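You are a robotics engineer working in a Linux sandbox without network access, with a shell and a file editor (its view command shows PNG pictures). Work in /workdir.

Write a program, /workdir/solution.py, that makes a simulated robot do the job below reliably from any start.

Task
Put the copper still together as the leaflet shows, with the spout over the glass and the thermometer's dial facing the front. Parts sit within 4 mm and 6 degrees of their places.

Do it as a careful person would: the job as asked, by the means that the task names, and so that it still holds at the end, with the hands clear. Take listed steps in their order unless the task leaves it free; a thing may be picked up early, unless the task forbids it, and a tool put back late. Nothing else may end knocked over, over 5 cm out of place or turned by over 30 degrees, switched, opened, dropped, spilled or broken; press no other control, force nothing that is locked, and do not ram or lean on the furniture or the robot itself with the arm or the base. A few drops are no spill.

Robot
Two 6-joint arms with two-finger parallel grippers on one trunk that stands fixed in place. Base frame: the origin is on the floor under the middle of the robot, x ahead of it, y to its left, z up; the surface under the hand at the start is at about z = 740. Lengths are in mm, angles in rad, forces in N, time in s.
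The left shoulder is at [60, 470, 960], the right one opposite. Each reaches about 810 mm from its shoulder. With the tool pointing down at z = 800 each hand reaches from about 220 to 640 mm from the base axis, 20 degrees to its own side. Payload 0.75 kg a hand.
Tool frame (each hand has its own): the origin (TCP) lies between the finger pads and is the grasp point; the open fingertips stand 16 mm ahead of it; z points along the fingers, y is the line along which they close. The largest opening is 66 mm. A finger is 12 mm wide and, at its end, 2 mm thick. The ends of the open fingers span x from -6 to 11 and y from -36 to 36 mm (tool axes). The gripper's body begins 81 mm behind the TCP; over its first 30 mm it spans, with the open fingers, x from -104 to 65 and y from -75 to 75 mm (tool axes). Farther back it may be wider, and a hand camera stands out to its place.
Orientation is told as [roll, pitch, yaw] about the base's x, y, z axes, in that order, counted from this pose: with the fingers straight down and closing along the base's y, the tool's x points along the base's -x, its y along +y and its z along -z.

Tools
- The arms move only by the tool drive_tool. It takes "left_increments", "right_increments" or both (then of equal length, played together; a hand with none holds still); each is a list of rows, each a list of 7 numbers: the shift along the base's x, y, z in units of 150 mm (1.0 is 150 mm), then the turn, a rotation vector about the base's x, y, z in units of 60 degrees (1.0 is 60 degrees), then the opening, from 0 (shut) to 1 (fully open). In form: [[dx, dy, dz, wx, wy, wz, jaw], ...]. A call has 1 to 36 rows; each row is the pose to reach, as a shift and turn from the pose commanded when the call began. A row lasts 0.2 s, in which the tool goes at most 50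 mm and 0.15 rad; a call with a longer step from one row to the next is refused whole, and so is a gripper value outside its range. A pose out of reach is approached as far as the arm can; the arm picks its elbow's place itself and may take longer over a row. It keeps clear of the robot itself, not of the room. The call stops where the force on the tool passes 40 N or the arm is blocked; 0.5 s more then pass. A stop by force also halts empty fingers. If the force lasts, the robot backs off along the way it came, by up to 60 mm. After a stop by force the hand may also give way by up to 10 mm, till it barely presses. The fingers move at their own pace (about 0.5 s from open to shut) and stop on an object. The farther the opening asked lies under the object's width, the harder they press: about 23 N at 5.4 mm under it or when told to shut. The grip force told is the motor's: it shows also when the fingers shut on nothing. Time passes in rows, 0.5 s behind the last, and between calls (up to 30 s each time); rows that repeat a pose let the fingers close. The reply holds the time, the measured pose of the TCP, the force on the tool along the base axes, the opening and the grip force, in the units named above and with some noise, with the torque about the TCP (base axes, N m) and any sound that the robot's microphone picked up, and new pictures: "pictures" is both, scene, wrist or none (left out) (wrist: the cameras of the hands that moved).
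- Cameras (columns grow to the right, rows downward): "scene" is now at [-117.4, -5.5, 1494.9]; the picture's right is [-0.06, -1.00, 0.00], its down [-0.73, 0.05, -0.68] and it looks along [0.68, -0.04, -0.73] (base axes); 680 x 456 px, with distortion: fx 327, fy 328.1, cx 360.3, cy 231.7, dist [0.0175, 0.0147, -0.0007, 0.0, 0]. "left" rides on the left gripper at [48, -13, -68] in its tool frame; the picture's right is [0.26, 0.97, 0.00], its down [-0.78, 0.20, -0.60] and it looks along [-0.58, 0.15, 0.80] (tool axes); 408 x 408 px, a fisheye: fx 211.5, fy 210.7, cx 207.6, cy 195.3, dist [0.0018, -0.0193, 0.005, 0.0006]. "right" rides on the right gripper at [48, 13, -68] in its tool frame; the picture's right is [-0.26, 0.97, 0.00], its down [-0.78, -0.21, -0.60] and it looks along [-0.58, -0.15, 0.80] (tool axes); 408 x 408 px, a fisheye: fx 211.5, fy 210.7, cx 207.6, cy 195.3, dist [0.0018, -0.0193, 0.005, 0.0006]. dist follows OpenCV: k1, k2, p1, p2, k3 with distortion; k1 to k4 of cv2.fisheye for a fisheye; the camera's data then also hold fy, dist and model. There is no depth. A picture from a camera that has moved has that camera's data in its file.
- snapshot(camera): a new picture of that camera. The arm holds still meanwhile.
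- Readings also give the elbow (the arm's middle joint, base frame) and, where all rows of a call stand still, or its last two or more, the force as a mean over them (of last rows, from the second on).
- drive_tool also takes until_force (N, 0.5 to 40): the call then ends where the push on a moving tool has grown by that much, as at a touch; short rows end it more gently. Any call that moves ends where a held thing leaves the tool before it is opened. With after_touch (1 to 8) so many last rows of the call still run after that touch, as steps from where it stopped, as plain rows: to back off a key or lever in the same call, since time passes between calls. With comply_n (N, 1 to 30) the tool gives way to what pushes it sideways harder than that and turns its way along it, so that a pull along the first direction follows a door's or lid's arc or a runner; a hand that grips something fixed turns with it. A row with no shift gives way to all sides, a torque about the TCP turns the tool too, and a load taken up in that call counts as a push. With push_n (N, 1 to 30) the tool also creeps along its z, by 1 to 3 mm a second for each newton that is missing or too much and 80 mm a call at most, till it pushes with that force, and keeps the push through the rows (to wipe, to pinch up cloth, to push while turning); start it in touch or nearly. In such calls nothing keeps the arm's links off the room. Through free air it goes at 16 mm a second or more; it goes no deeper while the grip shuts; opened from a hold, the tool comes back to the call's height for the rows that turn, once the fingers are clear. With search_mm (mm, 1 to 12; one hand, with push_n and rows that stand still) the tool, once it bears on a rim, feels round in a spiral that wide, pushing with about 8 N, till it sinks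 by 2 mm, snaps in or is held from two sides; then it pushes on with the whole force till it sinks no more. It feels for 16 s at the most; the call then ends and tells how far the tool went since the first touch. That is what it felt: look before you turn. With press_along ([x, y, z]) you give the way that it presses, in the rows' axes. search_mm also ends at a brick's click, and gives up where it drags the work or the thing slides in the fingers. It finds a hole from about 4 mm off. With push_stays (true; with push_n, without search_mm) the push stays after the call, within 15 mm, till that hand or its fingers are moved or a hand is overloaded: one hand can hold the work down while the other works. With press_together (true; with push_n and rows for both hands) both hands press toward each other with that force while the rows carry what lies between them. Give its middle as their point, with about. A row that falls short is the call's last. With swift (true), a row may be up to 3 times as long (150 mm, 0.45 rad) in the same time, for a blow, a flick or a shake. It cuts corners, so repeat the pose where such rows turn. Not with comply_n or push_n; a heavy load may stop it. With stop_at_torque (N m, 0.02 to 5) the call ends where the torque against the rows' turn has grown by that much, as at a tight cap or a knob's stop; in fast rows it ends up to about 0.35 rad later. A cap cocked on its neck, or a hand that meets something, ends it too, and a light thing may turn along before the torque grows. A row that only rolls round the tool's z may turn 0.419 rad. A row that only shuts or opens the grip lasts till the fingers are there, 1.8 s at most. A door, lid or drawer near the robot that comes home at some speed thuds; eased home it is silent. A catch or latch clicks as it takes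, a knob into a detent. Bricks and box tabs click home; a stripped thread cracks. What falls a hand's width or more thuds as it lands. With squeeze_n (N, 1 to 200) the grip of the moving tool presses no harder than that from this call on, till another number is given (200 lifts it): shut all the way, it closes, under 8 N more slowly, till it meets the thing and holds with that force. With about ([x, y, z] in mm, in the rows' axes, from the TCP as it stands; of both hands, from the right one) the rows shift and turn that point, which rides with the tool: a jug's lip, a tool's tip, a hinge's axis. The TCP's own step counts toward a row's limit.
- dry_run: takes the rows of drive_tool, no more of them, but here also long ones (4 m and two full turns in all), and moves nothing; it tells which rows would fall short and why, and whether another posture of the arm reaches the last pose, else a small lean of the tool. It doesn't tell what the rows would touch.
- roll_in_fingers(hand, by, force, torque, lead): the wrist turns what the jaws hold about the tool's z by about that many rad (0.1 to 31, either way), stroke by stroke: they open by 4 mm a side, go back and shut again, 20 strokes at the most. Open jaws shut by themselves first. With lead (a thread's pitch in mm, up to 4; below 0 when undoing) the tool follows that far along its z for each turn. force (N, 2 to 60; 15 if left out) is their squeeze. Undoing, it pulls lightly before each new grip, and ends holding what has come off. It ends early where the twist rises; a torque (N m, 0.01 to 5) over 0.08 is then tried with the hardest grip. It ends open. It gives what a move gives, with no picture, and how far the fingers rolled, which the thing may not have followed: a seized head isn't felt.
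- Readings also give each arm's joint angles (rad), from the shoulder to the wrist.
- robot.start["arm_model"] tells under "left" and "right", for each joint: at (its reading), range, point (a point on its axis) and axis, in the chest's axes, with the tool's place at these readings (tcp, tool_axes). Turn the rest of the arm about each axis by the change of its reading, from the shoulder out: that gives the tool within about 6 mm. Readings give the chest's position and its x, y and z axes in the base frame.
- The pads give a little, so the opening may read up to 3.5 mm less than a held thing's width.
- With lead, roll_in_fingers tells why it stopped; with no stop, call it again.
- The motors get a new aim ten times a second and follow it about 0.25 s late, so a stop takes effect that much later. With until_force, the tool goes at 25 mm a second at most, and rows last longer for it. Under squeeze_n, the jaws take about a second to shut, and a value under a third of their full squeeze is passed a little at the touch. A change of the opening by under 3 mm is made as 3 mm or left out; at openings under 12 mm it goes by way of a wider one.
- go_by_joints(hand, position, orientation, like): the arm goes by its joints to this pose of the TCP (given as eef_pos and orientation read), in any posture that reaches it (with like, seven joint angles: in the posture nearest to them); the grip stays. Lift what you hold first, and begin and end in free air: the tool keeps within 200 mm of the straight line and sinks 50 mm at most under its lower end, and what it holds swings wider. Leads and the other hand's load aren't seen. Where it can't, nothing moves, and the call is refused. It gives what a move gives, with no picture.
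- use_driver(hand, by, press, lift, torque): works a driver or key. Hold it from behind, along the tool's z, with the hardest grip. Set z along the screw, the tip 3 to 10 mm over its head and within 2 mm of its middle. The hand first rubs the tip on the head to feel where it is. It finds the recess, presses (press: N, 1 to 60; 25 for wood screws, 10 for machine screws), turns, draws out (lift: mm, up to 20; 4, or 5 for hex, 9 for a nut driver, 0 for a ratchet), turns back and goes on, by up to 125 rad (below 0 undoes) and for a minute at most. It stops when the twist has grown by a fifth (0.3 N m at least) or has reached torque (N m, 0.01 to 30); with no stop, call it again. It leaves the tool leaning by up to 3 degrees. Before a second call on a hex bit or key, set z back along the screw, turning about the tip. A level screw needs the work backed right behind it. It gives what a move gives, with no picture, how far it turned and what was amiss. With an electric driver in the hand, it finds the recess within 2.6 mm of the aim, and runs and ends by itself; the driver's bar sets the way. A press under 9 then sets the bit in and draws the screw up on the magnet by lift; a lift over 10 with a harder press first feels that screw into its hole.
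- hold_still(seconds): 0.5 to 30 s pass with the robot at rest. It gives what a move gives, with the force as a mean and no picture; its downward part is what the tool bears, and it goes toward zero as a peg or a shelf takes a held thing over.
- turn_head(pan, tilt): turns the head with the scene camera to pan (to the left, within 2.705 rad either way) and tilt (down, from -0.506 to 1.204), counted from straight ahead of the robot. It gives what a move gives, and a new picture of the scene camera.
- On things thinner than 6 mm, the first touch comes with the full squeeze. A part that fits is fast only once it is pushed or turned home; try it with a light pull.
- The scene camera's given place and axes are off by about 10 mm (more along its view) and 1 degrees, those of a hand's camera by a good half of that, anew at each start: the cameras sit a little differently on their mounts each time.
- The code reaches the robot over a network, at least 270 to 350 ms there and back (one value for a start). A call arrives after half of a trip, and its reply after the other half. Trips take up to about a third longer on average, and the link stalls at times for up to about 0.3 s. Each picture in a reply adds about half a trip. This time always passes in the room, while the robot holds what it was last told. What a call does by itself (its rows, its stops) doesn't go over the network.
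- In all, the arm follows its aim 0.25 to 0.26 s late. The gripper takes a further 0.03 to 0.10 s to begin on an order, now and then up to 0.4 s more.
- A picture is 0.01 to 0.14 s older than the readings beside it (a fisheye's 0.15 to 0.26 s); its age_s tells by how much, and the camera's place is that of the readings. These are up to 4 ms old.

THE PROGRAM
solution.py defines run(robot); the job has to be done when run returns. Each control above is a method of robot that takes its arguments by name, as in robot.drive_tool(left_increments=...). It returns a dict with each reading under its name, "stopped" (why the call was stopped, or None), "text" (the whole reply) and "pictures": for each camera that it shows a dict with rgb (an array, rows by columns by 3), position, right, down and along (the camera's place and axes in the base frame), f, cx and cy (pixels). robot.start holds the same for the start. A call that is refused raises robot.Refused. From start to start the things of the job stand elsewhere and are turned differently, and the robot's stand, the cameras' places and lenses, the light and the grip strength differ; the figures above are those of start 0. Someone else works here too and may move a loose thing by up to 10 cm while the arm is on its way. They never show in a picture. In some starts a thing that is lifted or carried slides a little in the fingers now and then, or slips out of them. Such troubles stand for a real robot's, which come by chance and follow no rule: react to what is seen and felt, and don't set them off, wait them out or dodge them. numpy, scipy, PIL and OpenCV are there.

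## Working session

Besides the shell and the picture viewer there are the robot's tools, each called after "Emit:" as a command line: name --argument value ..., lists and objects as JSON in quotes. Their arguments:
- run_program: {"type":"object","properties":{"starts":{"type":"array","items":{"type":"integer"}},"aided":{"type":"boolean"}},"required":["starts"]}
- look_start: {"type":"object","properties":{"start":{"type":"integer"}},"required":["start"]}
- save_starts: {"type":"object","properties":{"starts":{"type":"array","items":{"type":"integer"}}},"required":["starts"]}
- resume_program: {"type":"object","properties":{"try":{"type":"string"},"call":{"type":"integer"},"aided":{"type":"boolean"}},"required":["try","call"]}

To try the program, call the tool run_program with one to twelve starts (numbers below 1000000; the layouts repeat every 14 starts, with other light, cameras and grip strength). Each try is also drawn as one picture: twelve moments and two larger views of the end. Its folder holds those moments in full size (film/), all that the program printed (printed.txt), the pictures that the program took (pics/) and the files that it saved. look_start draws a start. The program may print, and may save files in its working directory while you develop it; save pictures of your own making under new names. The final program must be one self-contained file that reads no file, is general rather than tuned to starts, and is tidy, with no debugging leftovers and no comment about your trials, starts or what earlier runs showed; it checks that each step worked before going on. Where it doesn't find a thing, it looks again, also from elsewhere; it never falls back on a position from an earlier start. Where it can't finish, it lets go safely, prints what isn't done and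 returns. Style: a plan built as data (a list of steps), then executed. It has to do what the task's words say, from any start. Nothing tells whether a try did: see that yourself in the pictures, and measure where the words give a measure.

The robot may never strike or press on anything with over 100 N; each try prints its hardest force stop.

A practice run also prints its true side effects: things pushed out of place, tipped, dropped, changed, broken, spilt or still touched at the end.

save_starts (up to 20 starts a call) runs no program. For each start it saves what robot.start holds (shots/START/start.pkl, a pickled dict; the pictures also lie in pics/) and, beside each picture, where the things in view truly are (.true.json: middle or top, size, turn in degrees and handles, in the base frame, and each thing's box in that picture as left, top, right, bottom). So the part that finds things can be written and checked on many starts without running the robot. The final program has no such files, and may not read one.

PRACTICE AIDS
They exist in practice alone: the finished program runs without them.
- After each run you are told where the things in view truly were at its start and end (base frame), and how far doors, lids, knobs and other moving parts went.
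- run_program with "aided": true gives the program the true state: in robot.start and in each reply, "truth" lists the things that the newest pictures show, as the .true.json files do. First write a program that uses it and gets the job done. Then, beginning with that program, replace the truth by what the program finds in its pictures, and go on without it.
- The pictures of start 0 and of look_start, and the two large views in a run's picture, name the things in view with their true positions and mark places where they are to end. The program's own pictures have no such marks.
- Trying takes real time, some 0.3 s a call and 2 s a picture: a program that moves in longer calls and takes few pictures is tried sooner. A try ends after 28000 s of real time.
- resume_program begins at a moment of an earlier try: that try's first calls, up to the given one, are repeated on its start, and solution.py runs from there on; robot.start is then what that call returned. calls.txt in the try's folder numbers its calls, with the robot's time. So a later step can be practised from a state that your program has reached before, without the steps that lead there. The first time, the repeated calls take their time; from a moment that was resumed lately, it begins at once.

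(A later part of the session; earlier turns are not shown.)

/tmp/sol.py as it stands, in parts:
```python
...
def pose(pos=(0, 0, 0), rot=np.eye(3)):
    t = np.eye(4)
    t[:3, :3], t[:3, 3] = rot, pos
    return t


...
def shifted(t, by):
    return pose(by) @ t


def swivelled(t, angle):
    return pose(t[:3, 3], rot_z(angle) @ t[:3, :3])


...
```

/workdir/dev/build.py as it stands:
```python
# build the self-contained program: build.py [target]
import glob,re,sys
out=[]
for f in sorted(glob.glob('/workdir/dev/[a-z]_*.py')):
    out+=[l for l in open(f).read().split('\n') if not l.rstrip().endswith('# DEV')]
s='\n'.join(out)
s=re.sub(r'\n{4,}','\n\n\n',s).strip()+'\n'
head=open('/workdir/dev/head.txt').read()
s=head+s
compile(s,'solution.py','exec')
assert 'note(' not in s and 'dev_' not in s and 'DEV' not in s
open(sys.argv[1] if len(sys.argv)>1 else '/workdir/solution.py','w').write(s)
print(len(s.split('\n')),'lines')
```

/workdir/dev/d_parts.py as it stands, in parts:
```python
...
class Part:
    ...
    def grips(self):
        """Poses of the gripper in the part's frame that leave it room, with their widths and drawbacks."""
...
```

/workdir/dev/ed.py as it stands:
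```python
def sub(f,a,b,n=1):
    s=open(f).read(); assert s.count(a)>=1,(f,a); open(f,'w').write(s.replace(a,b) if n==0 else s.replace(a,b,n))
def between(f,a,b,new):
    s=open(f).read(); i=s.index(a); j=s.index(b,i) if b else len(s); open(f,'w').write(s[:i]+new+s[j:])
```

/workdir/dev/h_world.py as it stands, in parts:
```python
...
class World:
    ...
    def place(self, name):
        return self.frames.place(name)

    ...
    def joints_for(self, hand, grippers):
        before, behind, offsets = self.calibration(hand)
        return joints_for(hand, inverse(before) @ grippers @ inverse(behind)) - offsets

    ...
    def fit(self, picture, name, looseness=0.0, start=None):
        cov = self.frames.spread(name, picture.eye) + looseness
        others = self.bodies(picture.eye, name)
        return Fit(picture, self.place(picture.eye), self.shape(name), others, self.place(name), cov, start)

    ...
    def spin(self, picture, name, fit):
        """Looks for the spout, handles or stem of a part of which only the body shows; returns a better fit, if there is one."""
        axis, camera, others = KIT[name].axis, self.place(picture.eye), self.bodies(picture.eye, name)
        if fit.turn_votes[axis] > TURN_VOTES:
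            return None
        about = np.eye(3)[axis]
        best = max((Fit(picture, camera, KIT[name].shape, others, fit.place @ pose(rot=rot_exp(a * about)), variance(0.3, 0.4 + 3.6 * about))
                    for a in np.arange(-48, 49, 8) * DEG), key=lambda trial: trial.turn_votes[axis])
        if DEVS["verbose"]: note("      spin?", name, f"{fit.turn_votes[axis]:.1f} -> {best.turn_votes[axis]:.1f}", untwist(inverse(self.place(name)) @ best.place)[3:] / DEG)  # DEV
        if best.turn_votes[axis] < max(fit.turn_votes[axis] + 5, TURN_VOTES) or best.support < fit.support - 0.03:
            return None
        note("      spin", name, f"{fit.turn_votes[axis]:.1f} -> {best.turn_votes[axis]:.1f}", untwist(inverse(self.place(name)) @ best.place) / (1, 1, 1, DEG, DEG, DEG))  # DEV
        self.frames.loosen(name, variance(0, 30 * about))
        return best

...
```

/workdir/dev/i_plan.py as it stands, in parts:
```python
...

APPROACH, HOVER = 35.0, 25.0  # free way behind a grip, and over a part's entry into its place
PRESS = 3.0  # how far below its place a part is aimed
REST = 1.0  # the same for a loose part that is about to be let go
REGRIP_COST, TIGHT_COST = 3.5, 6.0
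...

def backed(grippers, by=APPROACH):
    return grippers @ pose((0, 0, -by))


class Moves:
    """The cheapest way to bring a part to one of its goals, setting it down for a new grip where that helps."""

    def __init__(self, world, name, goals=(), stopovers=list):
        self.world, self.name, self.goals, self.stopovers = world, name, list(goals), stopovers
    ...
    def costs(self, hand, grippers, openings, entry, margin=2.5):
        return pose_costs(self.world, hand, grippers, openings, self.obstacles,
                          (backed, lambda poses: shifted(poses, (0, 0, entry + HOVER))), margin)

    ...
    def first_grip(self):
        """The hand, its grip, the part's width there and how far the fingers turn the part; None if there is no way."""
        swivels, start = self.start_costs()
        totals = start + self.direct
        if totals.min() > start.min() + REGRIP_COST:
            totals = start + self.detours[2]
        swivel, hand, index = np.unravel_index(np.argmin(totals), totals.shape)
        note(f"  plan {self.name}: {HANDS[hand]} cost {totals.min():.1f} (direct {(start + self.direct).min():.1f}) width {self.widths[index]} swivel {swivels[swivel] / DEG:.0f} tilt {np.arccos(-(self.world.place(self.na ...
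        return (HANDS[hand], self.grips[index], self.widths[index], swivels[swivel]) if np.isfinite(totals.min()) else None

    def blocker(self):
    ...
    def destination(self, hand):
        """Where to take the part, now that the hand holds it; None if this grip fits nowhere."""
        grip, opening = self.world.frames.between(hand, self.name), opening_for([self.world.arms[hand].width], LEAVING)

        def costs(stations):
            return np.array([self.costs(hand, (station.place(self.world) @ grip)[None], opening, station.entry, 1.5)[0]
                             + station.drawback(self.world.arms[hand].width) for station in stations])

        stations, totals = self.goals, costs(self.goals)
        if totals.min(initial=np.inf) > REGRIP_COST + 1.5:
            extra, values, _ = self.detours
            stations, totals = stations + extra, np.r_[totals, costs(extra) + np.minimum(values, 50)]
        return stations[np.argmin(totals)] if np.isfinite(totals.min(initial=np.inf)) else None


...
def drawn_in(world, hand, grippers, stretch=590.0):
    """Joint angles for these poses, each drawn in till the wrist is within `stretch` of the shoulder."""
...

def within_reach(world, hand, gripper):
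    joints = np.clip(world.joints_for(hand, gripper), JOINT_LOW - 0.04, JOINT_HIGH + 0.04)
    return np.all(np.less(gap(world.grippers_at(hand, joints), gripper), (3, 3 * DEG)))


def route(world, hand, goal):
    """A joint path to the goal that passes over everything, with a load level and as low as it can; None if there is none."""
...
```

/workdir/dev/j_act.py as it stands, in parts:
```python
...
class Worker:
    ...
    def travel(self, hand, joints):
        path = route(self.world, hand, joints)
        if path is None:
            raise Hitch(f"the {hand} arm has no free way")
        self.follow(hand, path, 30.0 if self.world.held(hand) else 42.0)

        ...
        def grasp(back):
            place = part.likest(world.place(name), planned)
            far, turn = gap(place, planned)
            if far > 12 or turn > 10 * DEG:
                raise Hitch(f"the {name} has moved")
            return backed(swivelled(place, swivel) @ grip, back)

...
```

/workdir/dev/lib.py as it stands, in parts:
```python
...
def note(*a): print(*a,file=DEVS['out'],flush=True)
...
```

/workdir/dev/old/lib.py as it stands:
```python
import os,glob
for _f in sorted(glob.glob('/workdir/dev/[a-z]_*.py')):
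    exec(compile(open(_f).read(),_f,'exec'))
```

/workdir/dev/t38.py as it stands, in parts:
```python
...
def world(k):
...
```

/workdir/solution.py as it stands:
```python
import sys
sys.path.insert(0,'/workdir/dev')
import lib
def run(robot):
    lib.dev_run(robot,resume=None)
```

```bash
cd /workdir/dev; cat j_act.py
```

```text
# ---------------------------------------------------------------- acting

PARKED = {hand: np.array([side * 0.6, 0, 1.45, 0, 1.65, side * 0.6]) for hand, side in zip(HANDS, (1, -1))}
SWEEP = [np.array([x, y, TABLE_Z]) for y in (450, 225, 0, -225, -450) for x in (760, 600, 400)]
DITHER = np.array([(0, 0), (0, 0), (2, 0), (-2, 0), (0, 2), (0, -2), (3.5, 0), (-3.5, 0), (0, 0)])  # along and across the view
PLAY = 1.2  # how far a part can be off the middle of its hole


class Hitch(Exception):
    """A move didn't work out as planned."""


class Worker:
    """Looks for parts, takes them and sets them down, checking each move in the pictures."""

    def __init__(self, robot):
        self.robot, self.world = robot, World(robot)
        self.parked, self.missing, self.confirmed = set(), set(), set()
        self.held_width, self.inspected, self.seatings = 0.0, False, dict.fromkeys(KIT, 0)

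    def take_note(self):
        """Makes the hands come from other sides to where they have just met a hitch."""
        for hand in set(HANDS) - self.parked:
            self.world.shunned[hand].append(self.world.place(hand))

    def follow(self, hand, path, speed, free=True):
        world, arm, name = self.world, self.world.arms[hand], self.world.held(hand)
        self.parked.discard(hand)
        done = arm.follow(path, speed, free)
        world.sync(hand)
        if name and arm.width < 0.3 * self.held_width:
            world.drop(name)
            raise Hitch(f"the {name} has slipped out of the fingers")
        if not done and free:
            world.doubt_near(world.place(hand)[:3, 3], 80)
            raise Hitch(f"the {hand} arm was stopped")

    def travel(self, hand, joints):
        path = route(self.world, hand, joints)
        if path is None:
            raise Hitch(f"the {hand} arm has no free way")
        self.follow(hand, path, 30.0 if self.world.held(hand) else 42.0)

    def park(self, *hands):
        for hand in hands:
            if hand not in self.parked:
                self.travel(hand, PARKED[hand])
                self.parked.add(hand)

    def reach(self, hand, gripper):
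        """Brings the gripper to a pose, or as near as the arm can, with the other arm out of the way."""
        self.park(*(other for other in HANDS if other != hand))
        self.travel(hand, np.clip(drawn_in(self.world, hand, gripper), JOINT_LOW, JOINT_HIGH))

    def glide(self, hand, grippers, speed, free):
        """Goes through these poses, or as near as the arm can."""
        joints = self.world.arms[hand].joints
        path = joints + np.cumsum(wrap(np.diff([joints, *drawn_in(self.world, hand, np.array(grippers), 603.0)], axis=0)), 0)
        self.follow(hand, np.clip(path, JOINT_LOW - 0.04, JOINT_HIGH + 0.04), speed, free)

    def nudge(self, hand, gripper, speed=10.0, free=True, via=None):
        """A short move, straight or by way of another pose."""
        here = self.world.place(hand) if via is None else via
        count = int(np.max(np.divide(gap(here, gripper), (30, 0.2)))) + 1
        self.glide(hand, [blend(here, gripper, k / count) for k in range(via is None, count + 1)], speed, free)

    def view(self, point, distance, tried, facing=(), floor=SAFE_HEIGHT):
        """Puts a hand's camera where it sees the point, from another side than those tried; returns the hand, if one can."""
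        for hand, gripper in viewpoints(self.world, point, distance, floor, tried, facing):
            if route(self.world, hand, self.world.joints_for(hand, gripper)):
                self.reach(hand, gripper)
                self.open_wide(hand)
                tried.append(self.world.place(f"{hand} camera")[:3, 3])
                return hand
        return None

    def open_wide(self, hand):
        if self.world.arms[hand].opening < MAX_OPENING:
            self.world.arms[hand].set_jaws(MAX_OPENING)

    def survey(self):
        """Finds the parts from above, and learns where each hand's camera and fingers truly are."""
        world = self.world
        for hand in HANDS:
            self.follow(hand, [PARKED[hand]], 42.0)
        self.parked.update(HANDS)
        self.robot.turn_head(pan=0.0, tilt=0.75)
        world.overview([name for name in KIT if name != "thermometer"])
        for hand, side in zip(HANDS, (1, -1)):
            for x, y, lean in ((360, 130, 10), (500, 250, 25), (400, 400, 0)):
                turn = rot_z(np.arctan2(side * (y - 470), x - 60)) @ rot_y(-lean * DEG)
                self.reach(hand, pose((x, side * y, TABLE_Z + 210), turn @ FINGERS_DOWN))
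                world.arms[hand].set_jaws(15.0 if x == 500 else MAX_OPENING)
                world.look(hand)

    def account(self, *needed):
        """Makes sure where everything is, and insists on the needed parts."""
        for name in KIT:
            if name != "leaflet" and self.world.trust.get(name) != SURE and (name in needed or name not in self.missing):
                if not self.locate(name):
                    self.missing.add(name)
                    if name in needed:
                        raise Hitch(f"the {name} can't be found")

    def floor(self, name):
        """How low a hand may go for a look: low only when it is known where everything else is."""
        return 50 if all(self.world.trust.get(other) == SURE for other in KIT if other not in (name, "leaflet")) else SAFE_HEIGHT

    def locate(self, name):
        """Looks for a part where it was last seen or has its perch, then with the head's camera, then all over the table."""
        world, refuted = self.world, []
        likely = [world.centre(name)] if name in world.trust else []
        likely += [world.perch(name)[:3, 3]] if world.perch(name) is not None else []
        world.album = []
        if name in world.trust and self.confirm(name):
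            return True
        sweep = sorted(SWEEP, key=lambda spot: np.linalg.norm(spot - likely[0])) if likely else SWEEP
        for spot in likely + ([] if name == "thermometer" else [None] * 3) + sweep:
            if spot is None:
                self.park(*HANDS)
                found = world.overview([name], refuted)
            else:
                spot, world.album = np.r_[spot[:2], TABLE_Z], []
                hand = self.view(spot, 190, [], floor=self.floor(name))
                if hand is None:
                    continue
                world.look(hand)
                found = world.find(world.picture, name, spot, 190, refuted)
            if found:
                refuted.append(world.centre(name))
                if self.confirm(name):
                    return True
        return False

    def confirm(self, name):
        """Looks at a part from near until two views agree on its pose, and forgets it if they don't."""
        world, part, tried, misses = self.world, KIT[name], [], 0
        if world.frames.parent[name] == "base":
            world.frames.loosen(name, variance(1.5, 2))
        while len(tried) < 8 and misses < 2:
            before, centre, known = world.place(name), world.centre(name), world.trust[name] > ROUGH
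            facing = [before[:3, :3] @ part.telltale] if part.telltale and known and len(tried) % 4 < 2 else ()
            if name == "thermometer" and (world.dial_odds <= 1 or world.frames.parent[name]):
                facing = np.outer((1, -1), before[:3, int(world.dial_odds <= 1 or len(tried) % 2)])
            hand = self.view(centre, 60 + 0.7 * part.shape.radius, tried, facing, self.floor(name) if known else SAFE_HEIGHT)
            if hand is None:
                break
            seen, seated = name in world.look(hand, name), world.stacked(name)
            if not (seen and seated):
                seen = world.find(world.picture, name, centre, 130)
            far, turn = gap(before, part.likest(world.place(name), before))
            note(f"    confirm {name}: seen {seen} moved {far:.1f} {turn / DEG:.1f} settled {seen and world.settled(name)}", err(name, world.place(name)))  # DEV
            if seen and known and far < 5 and turn < 8 * DEG and world.settled(name) and len(tried) > seated:
                world.trust[name] = SURE
                self.confirmed.add(name)
                return True
            misses += not seen or (far > 40 and len(tried) > 2)
        world.forget(name)
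        return False

    def take(self, name, hand, grip, width, swivel):
        """Grips a part as planned."""
        world, planned = self.world, self.world.place(name)
        arm, part = world.arms[hand], KIT[name]

        def grasp(back):
            place = part.likest(world.place(name), planned)
            far, turn = gap(place, planned)
            if far > 12 or turn > 10 * DEG:
                raise Hitch(f"the {name} has moved")
            return backed(swivelled(place, swivel) @ grip, back)

        self.reach(hand, grasp(80))
        arm.set_jaws(opening_for(width, TAKING))
        for back in (28, 0, 0, 0, 0):
            if name not in world.look(hand, name):
                world.doubt(name)
                self.nudge(hand, backed(world.place(hand), APPROACH - back))
                raise Hitch(f"the {name} isn't where it was")
            far, turn = gap(world.place(hand), grasp(back))
            note(f"    approach {back}: off {far:.1f} mm {turn / DEG:.1f} deg", untwist(inverse(grasp(back)) @ world.place(hand))[:3])  # DEV
            if not back and far < 2.5 and turn < 2 * DEG:
                break
            self.nudge(hand, grasp(back), 10.0, back > 0 or far > 15)
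        world.touched.add(name)
        self.confirmed, self.inspected = set(), False
        arm.set_jaws(0)
        world.sync(hand)
        hold = inverse(world.place(hand)) @ swivelled(part.likest(world.place(name), planned), swivel)
        hold[1, 3] -= carry(hold, grip[:3, 3])[1]
        note(f"    closed: width {arm.width:.1f} of {width}, grip off", untwist(inverse(grip) @ inverse(hold)) / (1, 1, 1, DEG, DEG, DEG))  # DEV
        if not max(width - 6.5, 0.3) < arm.width < width + 4:
            world.doubt(name)
            arm.set_jaws(opening_for(width, TAKING))
            self.nudge(hand, backed(world.place(hand)))
            raise Hitch(f"the fingers missed the {name}")
        self.held_width = arm.width
        world.frames.put(name, hand, hold, variance(1.2, 2.0 + abs(swivel) / DEG / 3))

    def lift(self, hand):
        """Raises the held part till it hangs clear, however it swings in the fingers."""
        world, name = self.world, self.world.held(hand)
        start = world.lowest(name)
        for _ in range(4):
            self.nudge(hand, shifted(world.place(hand), LOW_CARRY * UP), 8.0)
            self.watch(hand)
            if world.lowest(name) > start + LOW_CARRY / 2:
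                break

    def watch(self, hand, *near):
        """Looks at the held part and at the things that it is to meet, and makes sure that it is still held."""
        world, name = self.world, self.world.held(hand)
        world.look(hand, name, *near)
        if name in world.picture.missed:
            raise Hitch(f"the {name} doesn't show in the fingers")

    def awaits(self, station):
        """Whether the newest picture shows a part's place where it is expected."""
        world, picture = self.world, self.world.picture
        shown = any(name in KIT and (name in station.near or world.frames.parent[name] in station.near) for name in picture.seen)
        return not station.near or shown and not picture.missed & (set(station.near) - {"trivet"})

    def holding(self, hand, station, height, aside=0.0):
        """The gripper's pose that has the held part that high over its place."""
        return shifted(station.place(self.world), height * UP + aside) @ self.world.frames.between(hand, self.world.held(hand))

    def steer(self, hand, station, height, aside, speed, free, via=None):
        """Moves the held part to that height over its place and looks; tells how far it is off sideways, and how high."""
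        world, name, gripper = self.world, self.world.held(hand), self.holding(hand, station, height, aside)
        if gap(world.place(hand), gripper)[1] > 25 * DEG or not within_reach(world, hand, gripper):
            raise Hitch(f"the {name} has slid in the fingers")
        self.nudge(hand, gripper, speed, free, via)
        if not free:
            world.jostle(*station.near)
        self.watch(hand, *station.near)
        note("    to", height, aside, "off", (world.place(name) - station.place(world))[:3, 3], world.arms[hand].reply[f"{hand}_contact_force"], dev_seat(name))  # DEV
        return station.miss(world, shifted(world.place(name), -aside))

    def set_down(self, hand, station):
        """Lowers the held part into its place, tries again a little aside where it catches, and lets go."""
        world, name, entry = self.world, self.world.held(hand), station.entry
        note("  to", station.parent, station.local[:3, 3], round(heading(station.local) / DEG))  # DEV
        self.reach(hand, self.holding(hand, station, entry + HOVER))
        self.watch(hand, *station.near)
        sight, shown = unit((world.place(name) - world.place(f"{hand} camera"))[:3, 3] * (1, 1, 0)), self.awaits(station)
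        for attempt, aside in enumerate(DITHER @ [sight, np.cross(UP, sight)]):
            for _ in range(5):
                askew = gap(world.place(name), station.place(world))[1] > 6 * DEG
                sideways, high = self.steer(hand, station, entry + (HOVER if askew else 6), aside, 10.0, True)
                shown = shown or self.awaits(station)
                if not shown or sideways < 2.5 and abs(high - entry - 6) < 4:
                    break
            if not shown:
                break
            via = self.holding(hand, station, entry + 2, aside)
            if entry > 8:
                sideways, high = self.steer(hand, station, entry - 6, aside, 4.0, False, via)
                via = None
            for press in (PRESS, 2.5 * PRESS) if entry <= 8 or high < entry - 2.5 else ():
                sideways, high = self.steer(hand, station, -press, aside, 4.0, False, via)
                if high < max(2.0 + 0.3 * attempt, entry / 2 * (press > PRESS)) and (sideways < 5 or not entry):
                    return self.let_go(hand, station)
                if high > entry - 2.5 and sideways > 1.5:
                    break
                via = None
            self.nudge(hand, shifted(world.place(hand), (0, 0, entry + 6 - high)), 5.0)
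        world.doubt(*station.near)
        raise Hitch(f"the {name} doesn't go into its place")

    def ease(self, hand, station):
        """Stands a part that is loose in its hole upright on its foot, so that nothing tips it when it is let go."""
        self.world.arms[hand].set_jaws(0, LIGHT_SQUEEZE)
        for attempt in range(8):
            sideways, high = self.steer(hand, station, -REST, 0.0, 4.0, False)
            note(f"    ease {sideways:.2f} {high:.1f}", dev_seat("thermometer"))  # DEV
            if sideways < 0.6 + 0.1 * attempt and high < 0.8 + 0.2 * attempt:
                break

    def let_go(self, hand, station):
        """Opens the fingers, backs off and sees how the part has settled."""
        world, arm, name = self.world, self.world.arms[hand], self.world.held(hand)
        if station.loose:
            self.ease(hand, station)
            arm.set_jaws(opening_for(arm.width + 2, TAKING), LIGHT_SQUEEZE)
        else:
            arm.set_jaws(opening_for(arm.width + 2, LEAVING))
        note("    opened", dev_seat(name))  # DEV
        self.seatings[name] += station.parent == "base"
        place, goal = world.place(name), station.place(world)
        aside = (place - goal)[:3, 3] * (1, 1, 0)
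        aside = unit(aside) * min(np.linalg.norm(aside), PLAY) if station.entry else aside
        place = pose(goal[:3, 3] + aside, turn_onto(place[:3, :3] @ goal[2, :3], UP) @ place[:3, :3])
        cov = on_table(KIT[name], place, 1.2, 1.5) + variance(0.3, 2.5 if name == "thermometer" else 0.8)
        world.frames.put(name, station.parent, inverse(world.place(station.parent)) @ place, cov)
        self.nudge(hand, backed(world.place(hand)), 8.0)
        world.jostle(*station.near)
        if name not in world.look(hand, name, *station.near) or station.loose or KIT[name].telltale and not world.turn_shows(name):
            world.doubt(name)
        note("    released", dev_seat(name))  # DEV

    def turn_in_place(self, name, goal):
        """Turns a part that stands loose in its hole toward the goal, and stands it up."""
        world, plan = self.world, Moves(self.world, name).twist(goal)
        if plan is None:
            world.doubt(name)
            raise Hitch(f"no hand can turn the {name}")
        (hand, *choice), stations = plan
        self.take(name, hand, *choice)
        self.watch(hand, *goal.near)
        self.glide(hand, [self.holding(hand, station, 1.0) for station in stations], 10.0, False)
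        self.watch(hand, *goal.near)
        self.let_go(hand, stations[-1])

    def bring(self, name, goals, stopovers=list):
        """Moves a part to one of its goals or to a stopover on the way there, or else moves away what hinders that."""
        world = self.world
        moves, hand = Moves(world, name, goals, stopovers), world.frames.parent[name]
        if hand not in HANDS:
            choice = moves.first_grip()
            if choice is None:
                blocker = moves.blocker()
                if blocker:
                    return self.bring(blocker, table_stations(world, blocker, name))
                world.doubt(name, level=ROUGH)
                raise Hitch(f"no hand can move the {name}")
            hand = choice[0]
            self.take(name, *choice)
            self.lift(hand)
        station = moves.destination(hand)
        if station is None:
            world.doubt(name)
            raise Hitch(f"the {name} can't be set down in this grip")
        self.set_down(hand, station)

    def put_away(self):
        """Sets down on the table whatever a hand holds."""
        world = self.world
        for hand in HANDS:
            name = world.held(hand)
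            if name:
                world.look(hand, name)
            if name and name not in world.picture.missed:
                station = Moves(world, name, table_stations(world, name)).destination(hand)
                if station:
                    self.set_down(hand, station)
            if world.held(hand):
                self.lower_blindly(hand)

    def lower_blindly(self, hand):
        """Takes a part that is held in an unknown way down to a free spot on the table, and lets go there."""
        world, name = self.world, self.world.held(hand)
        gripper = world.place(hand)
        spots, cramp = free_spots(world, name)
        spot = spots[np.argmin(np.linalg.norm(spots - gripper[:3, 3], axis=1) + 3 * cramp)]
        lowest = min(world.lowest(name), gripper[2, 3] - 25)
        gripper = shifted(gripper, (*(spot - world.centre(name))[:2], TABLE_Z - lowest))
        self.reach(hand, shifted(gripper, (0, 0, 2 * LOW_CARRY)))
        self.nudge(hand, gripper, 4.0, False)
        world.drop(name)
        self.open_wide(hand)
        self.nudge(hand, backed(world.place(hand)), 8.0)
```

```bash
cd /workdir/dev; cat > /tmp/e1.py <<'EOF'
from ed import *
sub('h_world.py', '''        if fit.turn_votes[axis] > TURN_VOTES:
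            return None
''', '''        if fit.turn_votes[axis] > (TURN_VOTES if KIT[name].telltale else -1.5):
            return None
''')
sub('i_plan.py', '''        swivel, hand, index = np.unravel_index(np.argmin(totals), totals.shape)
        note(f"  plan {self.name}: {HANDS[hand]} cost {totals.min():.1f} (direct {(start + self.direct).min():.1f}) width {self.widths[index]} swivel {swivels[swivel] / DEG:.0f} tilt {np.arccos(-(self.world.place(self.name) @ self.grips[index])[2, 2]) / DEG:.0f}")  # DEV
        return (HANDS[hand], self.grips[index], self.widths[index], swivels[swivel]) if np.isfinite(totals.min()) else None
''', '''        for swivel, hand, index in cheapest(totals):
            gripper = swivelled(self.world.place(self.name), swivels[swivel]) @ self.grips[index]
            if has_way(self.world, HANDS[hand], backed(gripper, STANDOFF)):
                note(f"  plan {self.name}: {HANDS[hand]} cost {totals[swivel, hand, index]:.1f} of {totals.min():.1f} (direct {(start + self.direct).min():.1f}) width {self.widths[index]} swivel {swivels[swivel] / DEG:.0f} tilt {np.arccos(-gripper[2, 2]) / DEG:.0f}")  # DEV
                return HANDS[hand], self.grips[index], self.widths[index], swivels[swivel]
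        return None
''')
sub('i_plan.py', '''        return stations[np.argmin(totals)] if np.isfinite(totals.min(initial=np.inf)) else None
''', '''        for station in (stations[index] for index, in cheapest(totals)):
            if has_way(self.world, hand, shifted(station.place(self.world), (station.entry + HOVER) * UP) @ grip):
                return station
        return None
''')
sub('i_plan.py', '''def backed(grippers, by=APPROACH):
    return grippers @ pose((0, 0, -by))
''', '''def backed(grippers, by=APPROACH):
    return grippers @ pose((0, 0, -by))


def cheapest(costs, most=40):
    """The indices of the lowest finite costs, in order."""
    return [np.unravel_index(k, costs.shape) for k in np.argsort(costs, None)[:most] if np.isfinite(costs.flat[k])]
''')
sub('i_plan.py', '''APPROACH, HOVER = 35.0, 25.0  # free way behind a grip, and over a part's entry into its place
''', '''APPROACH, HOVER = 35.0, 25.0  # free way behind a grip, and over a part's entry into its place
STANDOFF = 80.0  # how far behind its grip a hand takes a first look
''')
sub('i_plan.py', '''def within_reach(world, hand, gripper):
''', '''def nearest_joints(world, hand, gripper):
    return np.clip(drawn_in(world, hand, gripper), JOINT_LOW, JOINT_HIGH)


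def has_way(world, hand, gripper):
    return route(world, hand, nearest_joints(world, hand, gripper)) is not None


def within_reach(world, hand, gripper):
''')
sub('j_act.py', '''self.travel(hand, np.clip(drawn_in(self.world, hand, gripper), JOINT_LOW, JOINT_HIGH))''', '''self.travel(hand, nearest_joints(self.world, hand, gripper))''')
sub('j_act.py', '''            if route(self.world, hand, self.world.joints_for(hand, gripper)):''', '''            if has_way(self.world, hand, gripper):''')
sub('j_act.py', '''grasp(80)''', '''grasp(STANDOFF)''')
EOF
PYTHONPATH=. python /tmp/e1.py; cat t38.py; cat lib.py | head -150
```

```text
# offline feasibility of all steps in all layouts, from true poses
from lib import *
import sys,json
class R:
    def __init__(s,k): s.start=pickle.load(open(f'../shots/{k}/start.pkl','rb'))
def layout(k):
    T={}
    for f in glob.glob(f'../shots/{k}/pics/*.true.json'):
        d=json.load(open(f)); d=d if isinstance(d,list) else d.get('things',d)
        for t in d: T[t['name']]=t
    for r in sorted(glob.glob('../runs/01[4-9]_*')+glob.glob('../runs/02*')):
        if int(r.split('start')[1])%14==k:
            for f in sorted(glob.glob(r+'/w00[1-9].pkl')):
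                for t in pickle.load(open(f,'rb'))['truth'].values(): T.setdefault(t['name'],t)
    return T
def world(k):
    w=World(R(k)); T=layout(k)
    for t in T.values():
        if t['name'] in NAMES: n,P=true_pose(t)
        elif 'leaflet' in t['name']: n='leaflet'; P=pose((*t['centre'][:2],TABLE_Z),rot_z((t['yaw']+90)*DEG))@pose((-62,0,0))
        else: continue
        w.frames.put(n,None,P,variance(1,1)); w.trust[n]=SURE
    if 'holder' not in w.trust: w.frames.put('holder',None,w.place('pipe')@inverse(PERCHES['pipe']),variance(1,1)); w.trust['holder']=SURE
    return w
if __name__=='__main__':
  DEVS['out']=open('/dev/null','w')
  import lib,io
  for k in map(int,sys.argv[1:]):
    w=world(k); line=[]; t=time.time()
    for s in PLAN[1:-1]:
        if s.name not in w.trust: line.append(s.name+' ?'); continue
        DEVS['out']=io.StringIO(); g=s.goals[0]; m=Moves(w,s.name,s.goals+[g.turned(a,REGRIP_COST+abs(a)) for a in np.arange(-150,181,30)*DEG if g.loose and a],lambda:table_stations(w,s.name)); c=m.first_grip(); o=DEVS['out'].getvalue().split()
        if c is None: line.append('BLOCKER '+str(m.blocker()))
        line.append(f"{s.name[:4]} {o[2][0]} {o[4]}"+('' if o[4]==o[6][:-1] else '*')+f" w{float(o[8]):.0f} t{o[-1]}")
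        w.frames.put(s.name,'base',s.goals[0].local,variance(1,1))
    print(k,'|'.join(line),f'{time.time()-t:.0f}s',flush=True)
import os,glob,pickle,time
os.environ.setdefault('OPENBLAS_NUM_THREADS','1')
DEVS=dict(out=None,shots=[],truth={},verbose=False,clock=0,save=False,n=0,calls=0,raw=[],follows=[],checks={},resume=None)
def note(*a): print(*a,file=DEVS['out'],flush=True)
for _f in sorted(glob.glob('/workdir/dev/[a-z]_*.py')):
    exec(compile(open(_f).read(),_f,'exec'))
cv2.setNumThreads(1)
np.set_printoptions(precision=1,suppress=True,linewidth=200)
NAMES={'still base':'base','spirit burner':'burner','iron trivet':'trivet','copper pot':'pot','onion head':'head','tasting glass':'glass','cooling bucket':'bucket','swan neck pipe':'pipe','pipe holder':'holder','dial thermometer':'thermometer'}
CEN=dict(base=(0,0,39.5),burner=(0,0,18),trivet=(0,3.5,29),pot=(0,0,44),head=(0,0,39),glass=(0,0,24),bucket=(20.5,0,52),pipe=(0,0,47.5),holder=(0,0,30),thermometer=(0,0,-8.5))
def true_pose(t):
    n=NAMES[t['name']]; R=rot_z(t['yaw']*DEG)
    if n=='thermometer' and t['tilt']>80: R=R@rot_x((90 if t['yaw'] in(-32,-52,-5) else -90)*DEG)
    elif n=='thermometer' and t['tilt']>40: R=R@rot_y((-1 if t['yaw']==-107 else 1)*t['tilt']*DEG)
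    return n,pose(np.array(t['centre'])-R@CEN[n],R)
def take_truth(reply):
    for t in reply.get('truth') or []:
        if t['name'] in NAMES: DEVS['truth'][NAMES[t['name']]]=t
def err(name,place):
    t=DEVS['truth'].get(name)
    if t is None: return '-'
    T=true_pose(t)[1]; place=KIT[name].likest(place,T)
    return f"{carry(place,CEN[name])-t['centre']} yaw {wrap(heading(place)-heading(T))/DEG:.1f} tilt {np.arccos(np.clip(place[2,2],-1,1))/DEG:.1f}/{t['tilt']}"
import copy
def dev_shot(w,picture,reply):
    take_truth(reply); DEVS['n']+=1; picture.n=DEVS['n']; picture.marks=[]; picture.log=[]
    if DEVS['save']:
        d=dict(reply['pictures'][picture.eye.split()[0]]); d['rgb']=cv2.imencode('.png',d['rgb'])[1]
        st={k:v for k,v in w.__dict__.items() if k not in('robot','arms','picture','album')}
        pickle.dump(dict(pic=d,eye=picture.eye,state=st,truth=dict(DEVS['truth']),arms={h:(a.joints,a.width) for h,a in w.arms.items()}),open(f'w{picture.n:03d}.pkl','wb'))
def restore(f):
    d=pickle.load(open(f,'rb')); w=World.__new__(World); w.__dict__.update(d['state'])
    class A: pass
    w.arms={}
    for h,(j,wd) in d['arms'].items(): a=A(); a.joints,a.width=j,wd; w.arms[h]=a
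    d['pic']['rgb']=cv2.imdecode(d['pic']['rgb'],1); p=Picture(d['pic']); p.eye=d['eye']; p.marks=[]; p.log=[]; p.n=0; p.seen={}; p.missed=set(); w.picture=p; w.album=[]; DEVS['truth']=d['truth']; w.snapshot=lambda c:p
    return w,p
def dev_fit(w,picture,name,fit):
    e=fit.edges; px=picture.project(carry(inverse(w.place(picture.eye))@fit.place@inverse(fit.at),e.points))
    picture.marks.append((name,px,e.support(np.sum((px-e.pixels)*e.normal,1),1.)))
    picture.log.append(f'{name[:4]} {fit.support:.2f}/{fit.surprise:.1f}'+('' if name in HANDS or KIT[name].symmetry==ROUND or fit.shows_turn else '~')+(f'v{fit.turn_votes[KIT[name].axis]:.0f}' if name in('pot','bucket','thermometer') else ''))
def dev_miss(w,picture,name,fit):
    if fit.count: picture.log.append(f'{name[:4].upper()}! {fit.support:.2f}/{fit.surprise:.1f}'); picture.marks.append((name,fit.edges.pixels,np.zeros(len(fit.edges))-1))
def dev_looked(w,picture,seen,focus):
    note(f'   #{picture.n} c{DEVS["calls"]} {picture.eye[0]}',' '.join(picture.log),*([focus[0],err(focus[0],w.place(focus[0]))] if focus and focus[0] in w.parts() else []))
    if DEVS['save']: cv2.imwrite(f'v{picture.n:03d}.jpg',drawn(picture))
def dev_trial(name,score,place,fit):
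    if DEVS['verbose']>1: note(f'        trial {name} {score:.2f} sup {fit.support:.2f} n {fit.count}',fit.place[:3,3],err(name,fit.place))
def dev_side(w,picture):
    t=DEVS['truth'].get('thermometer')
    return '' if t is None else 'true: '+('dial' if carry(inverse(true_pose(t)[1]),w.place(picture.eye)[:3,3])[1]<0 else 'back')
def dev_seat(name):
    t=DEVS['truth']
    if name not in t or 'base' not in t: return ''
    T=inverse(true_pose(t['base'])[1])@true_pose(t[name])[1]
    return f"true {T[:3,3]} yaw {heading(T)/DEG:.0f} tilt {t[name]['tilt']}"
def drawn(picture,scale=2):
    im=cv2.resize(picture.rgb[:,:,::-1].astype(np.uint8),None,fx=scale,fy=scale,interpolation=cv2.INTER_CUBIC)
    for name,px,s in picture.marks:
        for u,v in zip(px,s): cv2.circle(im,tuple((((u+.5)*scale-.5)*8).round().astype(int)),5,(0,255,0) if v>.3 else (255,0,255) if v>=0 else (0,0,255),-1,cv2.LINE_AA,3)
    return np.ascontiguousarray(im[::-1,::-1]) if picture.fisheye else im
def dev_follow(arm,start,path,aims,moved,done,free):
    w=DEVS.get('worker')
    DEVS['follows'].append(dict(hand=arm.hand,call=DEVS['calls'],start=start,path=np.array(path),aims=np.array(aims),moved=moved,sides=arm.sides.copy(),play=arm.play.copy(),end=arm.joints,done=done,free=free,held=w and w.world.held(arm.hand)))
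def dev_check(name,text):
    if DEVS['checks'].get(name) is None or DEVS.get('final'): note('  check',name,text,dev_seat(name))
    DEVS['checks'][name]=text
def dev_checkpoint(worker,step):
    DEVS['worker']=worker; DEVS['checks'].pop(getattr(step,'name',None),None)
    note(f'STEP c{DEVS["calls"]} t{DEVS["clock"]:.0f}',step.text,'unsure:',[n for n in KIT if worker.world.trust.get(n)!=SURE and n!='leaflet'])
    if DEVS['save']:
        objs=[worker,worker.world,*worker.world.arms.values()]; r=worker.robot; pic=worker.world.picture; worker.world.picture=None; worker.world.album=[]
        for o in objs: o.robot=None
        for a in worker.world.arms.values(): a.reply=None
        pickle.dump((worker,DEVS['n'],DEVS['calls'],DEVS['truth']),open(f'c{DEVS["calls"]:03d}.pkl','wb'))
        for o in objs: o.robot=r
        worker.world.picture=pic
        pickle.dump((DEVS['raw'],DEVS['follows']),open('raw.pkl','wb'))
def dev_resume(worker):
    if not DEVS['resume']: return worker
    r=worker.robot; worker,DEVS['n'],DEVS['calls'],DEVS['truth']=pickle.load(open(DEVS['resume'],'rb'))
    for o in [worker,worker.world,*worker.world.arms.values()]: o.robot=r
    for k,v in Worker(r).__dict__.items(): worker.__dict__.setdefault(k,v)
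    for k,v in World(r).__dict__.items(): worker.world.__dict__.setdefault(k,v)
    return worker
class Spy:
    def __init__(s,r):
        s.r=r; s.start=r.start; s.Refused=r.Refused
        if DEVS['resume']: s.start=pickle.load(open(os.path.dirname(DEVS['resume'])+'/start.pkl','rb'))
        pickle.dump(dict(s.start),open('start.pkl','wb'))
    def __getattr__(s,k):
        def f(**kw):
            if time.time()-DEVS['t0']>DEVS['cap'] or os.path.exists('/workdir/dev/ABORT'): raise RuntimeError('dev time cap')
            r=getattr(s.r,k)(**kw); DEVS['calls']+=1; take_truth(r); DEVS['clock']=r.get('clock',DEVS['clock'])
            DEVS['raw'].append((DEVS['calls'],k,kw,{a:b for a,b in r.items() if a not in('pictures','truth','text')}))
            snd=[l for l in r.get('text','').split('\n') if 'sound' in l.lower() or 'heard' in l.lower()]
            if snd: note('SOUND',DEVS['calls'],snd)
            return r
        return f
def dev_run(robot,job=None,resume=None):
    import traceback
    DEVS['t0']=time.time(); DEVS['cap']=3300; DEVS['out']=open('out.txt','w'); DEVS['save']=True; DEVS['resume']=resume and '/workdir/runs/'+resume; take_truth(robot.start); t=time.time()
    try:
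        (job or run)(Spy(robot))
        DEVS['final']=True
        if not job: [s.done(DEVS['worker']) for s in PLAN]
    except Exception: traceback.print_exc(file=DEVS['out']); print('CRASH')
    pickle.dump((DEVS['raw'],DEVS['follows']),open('raw.pkl','wb'))
    note('END clock',DEVS['clock'],'real',round(time.time()-t),'cpu',round(time.process_time()))
```

```bash
cd /workdir/dev; (timeout 550 python t38.py 0 1 2 3 4 5 6 > /tmp/a.txt 2>&1 &) ; timeout 550 python t38.py 7 8 9 10 11 12 13 > /tmp/b.txt 2>&1; sleep 20; cat /tmp/a.txt /tmp/b.txt | cut -c1-230
```

```text
Traceback (most recent call last):
  File "/workdir/dev/t38.py", line 34, in <module>
    line.append(f"{s.name[:4]} {o[2][0]} {o[4]}"+('' if o[4]==o[6][:-1] else '*')+f" w{float(o[8]):.0f} t{o[-1]}")
                                                                                       ~~~~~^^^^^^
ValueError: could not convert string to float: '3.6)'
Traceback (most recent call last):
  File "/workdir/dev/t38.py", line 34, in <module>
    line.append(f"{s.name[:4]} {o[2][0]} {o[4]}"+('' if o[4]==o[6][:-1] else '*')+f" w{float(o[8]):.0f} t{o[-1]}")
                                                                                       ~~~~~^^^^^^
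ValueError: could not convert string to float: '1.6)'
```

```bash
cd /workdir/dev; sed -i "s/('' if o\[4\]==o\[6\]\[:-1\] else '\*')+f\" w{float(o\[8\]):.0f}/('' if o[4]==o[6] else '!')+('' if o[4]==o[8][:-1] else '*')+f\" w{float(o[10]):.0f}/" t38.py; (timeout 550 python t38.py 0 1 2 3 4 5 6 > /tmp/a.txt 2>&1 &) ; timeout 550 python t38.py 7 8 9 10 11 12 13 > /tmp/b.txt 2>&1; sleep 10; cat /tmp/a.txt /tmp/b.txt | cut -c1-230
```

```text
0 burn l 3.6 w48 t48|triv l 5.3* w4 t32|pot l 1.3 w53 t40|head l 4.1 w21 t48|glas r 0.1 w39 t8|buck r 0.0 w21 t0|pipe r 1.3 w13 t16|ther r 14.6 w11 t46 69s
1 burn l 0.7 w48 t0|triv l 0.8 w4 t32|pot l 0.0 w53 t0|head l 1.3 w21 t8|glas r 2.8 w7 t32|buck r 1.1 w21 t32|pipe r 1.5 w12 t34|ther r 5.3 w33 t40 30s
2 burn l 1.4 w48 t24|triv l 0.0 w4 t0|pot l 0.2 w53 t16|head l 2.8 w21 t32|glas r 2.5 w39 t24|buck r 0.5 w21 t24|pipe r 0.9 w12 t34|ther r 5.7 w11 t32 32s
3 burn l 1.4 w48 t16|triv l 0.2 w4 t16|pot l 0.5 w53 t24|head l 3.1 w21 t32|glas r 1.4 w39 t40|buck r 1.3 w21 t40|pipe r 16.5* w13 t56|ther r 6.7 w11 t2 45s
4 burn l 8.9 w12 t48|triv l 0.8 w4 t24|pot l 1.2 w53 t32|head l 3.8 w21 t40|glas r 0.0 w39 t0|buck r 0.1 w21 t8|pipe r 4.8 w12 t41|ther r 17.1* w33 t20 57s
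7 burn l 1.6 w48 t24|triv l 0.5 w4 t24|pot l 0.8 w53 t32|head l 3.2 w21 t32|glas r 0.0 w39 t0|buck r 0.0 w21 t0|pipe r 1.7 w12 t38|ther r 7.0 w33 t24 42s
8 burn l 0.7 w48 t0|triv l 0.2 w4 t16|pot l 0.0 w53 t0|head l 1.3 w21 t8|glas r 2.6 w7 t24|buck r 0.5 w21 t24|pipe r 0.9 w12 t34|ther r 2.2 w11 t32 27s
9 burn l 1.7 w48 t24|triv l 0.1 w4 t8|pot l 0.5 w53 t24|head l 2.2 w21 t24|glas r 0.0 w39 t0|buck r 0.1 w21 t8|pipe r 3.0 w12 t38|ther r 8.3 w33 t40 34s
10 burn l 0.7 w48 t0|triv l 0.0 w4 t0|pot l 0.1 w53 t8|head l 1.5 w21 t16|glas r 3.9 w7 t40|buck r 1.1 w21 t32|pipe r 1.5 w13 t24|ther r 12.1 w33 t24 31s
11 burn l 0.7 w48 t0|triv l 0.5 w4 t24|pot l 0.1 w53 t8|head l 1.5 w21 t16|glas r 0.0 w39 t0|buck r 1.4 w21 t40|pipe r 1.0 w12 t34|ther r 0.9 w11 t30 26s
12 burn l 0.9 w48 t8|triv l 0.0 w4 t0|pot l 0.1 w53 t8|head l 1.5 w21 t16|glas r 0.0 w39 t0|buck r 0.8 w21 t32|pipe r 1.2 w13 t16|ther r 16.3* w33 t12 39s
13 burn r 2.5 w48 t40|triv l 0.1 w4 t8|pot l 0.0 w53 t0|head l 1.3 w21 t8|glas r 0.0 w39 t0|buck r 0.1 w21 t8|pipe r 1.7 w13 t24|ther r 1.0 w11 t32 26s
```

```bash
cd /workdir/dev; tail -2 /tmp/a.txt | cut -c1-200; python build.py; wc -l ../solution.py; grep -n "DEV\|dev_\|note(" ../solution.py | head
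```

```text
3 burn l 1.4 w48 t16|triv l 0.2 w4 t16|pot l 0.5 w53 t24|head l 3.1 w21 t32|glas r 1.4 w39 t40|buck r 1.3 w21 t40|pipe r 16.5* w13 t56|ther r 6.7 w11 t2 45s
4 burn l 8.9 w12 t48|triv l 0.8 w4 t24|pot l 1.2 w53 t32|head l 3.8 w21 t40|glas r 0.0 w39 t0|buck r 0.1 w21 t8|pipe r 4.8 w12 t41|ther r 17.1* w33 t20 57s
5 ../solution.py
5:    lib.dev_run(robot,resume=None)Traceback (most recent call last):
  File "/workdir/dev/build.py", line 11, in <module>
    assert 'note(' not in s and 'dev_' not in s and 'DEV' not in s
           ^^^^^^^^^^^^^^^^^^^^^^^^^^^^^^^^^^^^^^^^^^^^^^^^^^^^^^^
AssertionError
```

Emit:
run_program --starts '[94,95,96]'

```text
start 94: the program ran to its end; ended at 817 s after 344 calls; force stops 0; side effects: none; picture: runs/023_start94/film.png
truly, at the start (base frame, mm): still base middle [470.0, -5.0, 779.0], turned 0.0 degrees; spirit burner middle [348.0, 368.0, 758.0], turned 48.0 degrees; iron trivet middle [646.0, 315.0, 769.0], turned 52.0 degrees; copper pot middle [410.0, 226.0, 784.0], turned 147.0 degrees; onion head middle [618.0, 483.0, 779.0], turned 138.0 degrees; tasting glass middle [515.0, -407.0, 764.0], turned -67.0 degrees; cooling bucket middle [399.0, -285.0, 792.0], turned -12.0 degrees; swan neck pipe middle [594.0, -256.0, 799.0], turned -86.0 degrees; dial thermometer middle [650.0, -432.0, 746.0], turned -5.0 degrees; pipe holder middle [596.0, -283.0, 770.0], turned -86.0 degrees
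truly, at the end (base frame, mm): still base middle [470.0, -5.0, 779.0], turned 0.0 degrees; iron trivet middle [384.0, -1.0, 777.0], turned 0.0 degrees; copper pot middle [384.0, -3.0, 842.0], turned -1.0 degrees; onion head middle [385.0, -2.0, 913.0], turned -33.0 degrees; tasting glass middle [601.0, -5.0, 780.0], turned -153.0 degrees; cooling bucket middle [546.0, -5.0, 864.0], turned -2.0 degrees; swan neck pipe middle [455.0, -4.0, 951.0], turned -1.0 degrees; dial thermometer middle [416.0, -4.0, 1011.0], turned 0.0 degrees
While trying to put the burner in its place: the burner isn't where it was

start 95: the program ran to its end; ended at 699 s after 271 calls; force stops 0; side effects: none; picture: runs/023_start95/film.png
truly, at the start (base frame, mm): still base middle [351.0, -121.0, 779.0], turned -76.0 degrees; spirit burner middle [514.0, 487.0, 758.0], turned -113.0 degrees; iron trivet middle [626.0, 106.0, 769.0], turned 35.0 degrees; copper pot middle [356.0, 269.0, 784.0], turned 166.0 degrees; onion head middle [510.0, 298.0, 779.0], turned -175.0 degrees; tasting glass middle [376.0, -435.0, 764.0], turned -107.0 degrees; cooling bucket middle [628.0, -50.0, 792.0], turned -10.0 degrees; swan neck pipe middle [611.0, -232.0, 799.0], turned -108.0 degrees; dial thermometer middle [524.0, -476.0, 753.0], turned -107.0 degrees; pipe holder middle [602.0, -258.0, 770.0], turned -108.0 degrees
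truly, at the end (base frame, mm): still base middle [351.0, -121.0, 779.0], turned -76.0 degrees; iron trivet middle [333.0, -38.0, 777.0], turned -75.0 degrees; copper pot middle [331.0, -40.0, 842.0], turned 104.0 degrees; onion head middle [330.0, -39.0, 913.0], turned 148.0 degrees; tasting glass middle [383.0, -247.0, 780.0], turned -44.0 degrees; cooling bucket middle [370.0, -193.0, 864.0], turned -76.0 degrees; swan neck pipe middle [347.0, -107.0, 951.0], turned -75.0 degrees; dial thermometer middle [337.0, -68.0, 1011.0], turned -76.0 degrees

start 96: the program ran to its end; ended at 864 s after 339 calls; force stops 1, the hardest at 72 N; side effects: none; picture: runs/023_start96/film.png
truly, at the start (base frame, mm): still base middle [395.0, -114.0, 779.0], turned -59.0 degrees; spirit burner middle [449.0, 331.0, 758.0], turned 42.0 degrees; iron trivet middle [589.0, 178.0, 769.0], turned 26.0 degrees; copper pot middle [383.0, 198.0, 784.0], turned -14.0 degrees; onion head middle [613.0, 396.0, 779.0], turned 125.0 degrees; tasting glass middle [443.0, -387.0, 764.0], turned -40.0 degrees; cooling bucket middle [736.0, -341.0, 792.0], turned -62.0 degrees; swan neck pipe middle [593.0, -219.0, 799.0], turned -91.0 degrees; dial thermometer middle [660.0, -305.0, 746.0], turned -45.0 degrees; pipe holder middle [593.0, -246.0, 770.0], turned -91.0 degrees
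truly, at the end (base frame, mm): still base middle [395.0, -114.0, 779.0], turned -59.0 degrees; iron trivet middle [352.0, -40.0, 777.0], turned -59.0 degrees; copper pot middle [350.0, -42.0, 842.0], turned 122.0 degrees; onion head middle [351.0, -42.0, 913.0], turned 166.0 degrees; tasting glass middle [464.0, -227.0, 780.0], turned 51.0 degrees; cooling bucket middle [435.0, -177.0, 864.0], turned -59.0 degrees; swan neck pipe middle [387.0, -101.0, 951.0], turned -58.0 degrees; dial thermometer middle [366.0, -68.0, 1011.0], turned -59.0 degrees
While trying to put the thermometer in its place: the fingers missed the thermometer
```

```bash
cd /workdir/dev; cat build.py; cat head.txt; grep -n "note(\|dev_\|DEV" [a-z]_*.py | grep -v "# DEV$" | cut -c1-160; tail -2 /tmp/a.txt | cut -c1-200
```

```text
# build the self-contained program: build.py [target]
import glob,re,sys
out=[]
for f in sorted(glob.glob('/workdir/dev/[a-z]_*.py')):
    out+=[l for l in open(f).read().split('\n') if not l.rstrip().endswith('# DEV')]
s='\n'.join(out)
s=re.sub(r'\n{4,}','\n\n\n',s).strip()+'\n'
head=open('/workdir/dev/head.txt').read()
s=head+s
compile(s,'solution.py','exec')
assert 'note(' not in s and 'dev_' not in s and 'DEV' not in s
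open(sys.argv[1] if len(sys.argv)>1 else '/workdir/solution.py','w').write(s)
print(len(s.split('\n')),'lines')
"""Puts the copper still together as its leaflet shows.

The parts are found by fitting models of their shapes to the edges in the pictures. One Kalman filter keeps the poses
of the parts, the cameras and the arms' errors. PLAN, at the end of the file, lists the steps; each is tried until the
pictures show that it is done.
"""

j_act.py:23:    def take_note(self):
k_run.py:122:            worker.take_note()
5 burn l 0.9 w48 t8|triv l 0.1 w4 t8|pot l 0.2 w53 t16|head l 1.7 w21 t16|glas r 3.2 w7 t32|buck r 0.6 w21 t16|pipe r 1.8 w13 t32|ther r 3.1 w11 t32 26s
6 burn l 0.7 w48 t0|triv l 0.2 w4 t16|pot l 0.0 w53 t0|head l 1.3 w21 t8|glas r 4.4 w7 t40|buck r 1.4 w21 t32|pipe r 1.5 w13 t24|ther r 9.8 w11 t42 33s
```

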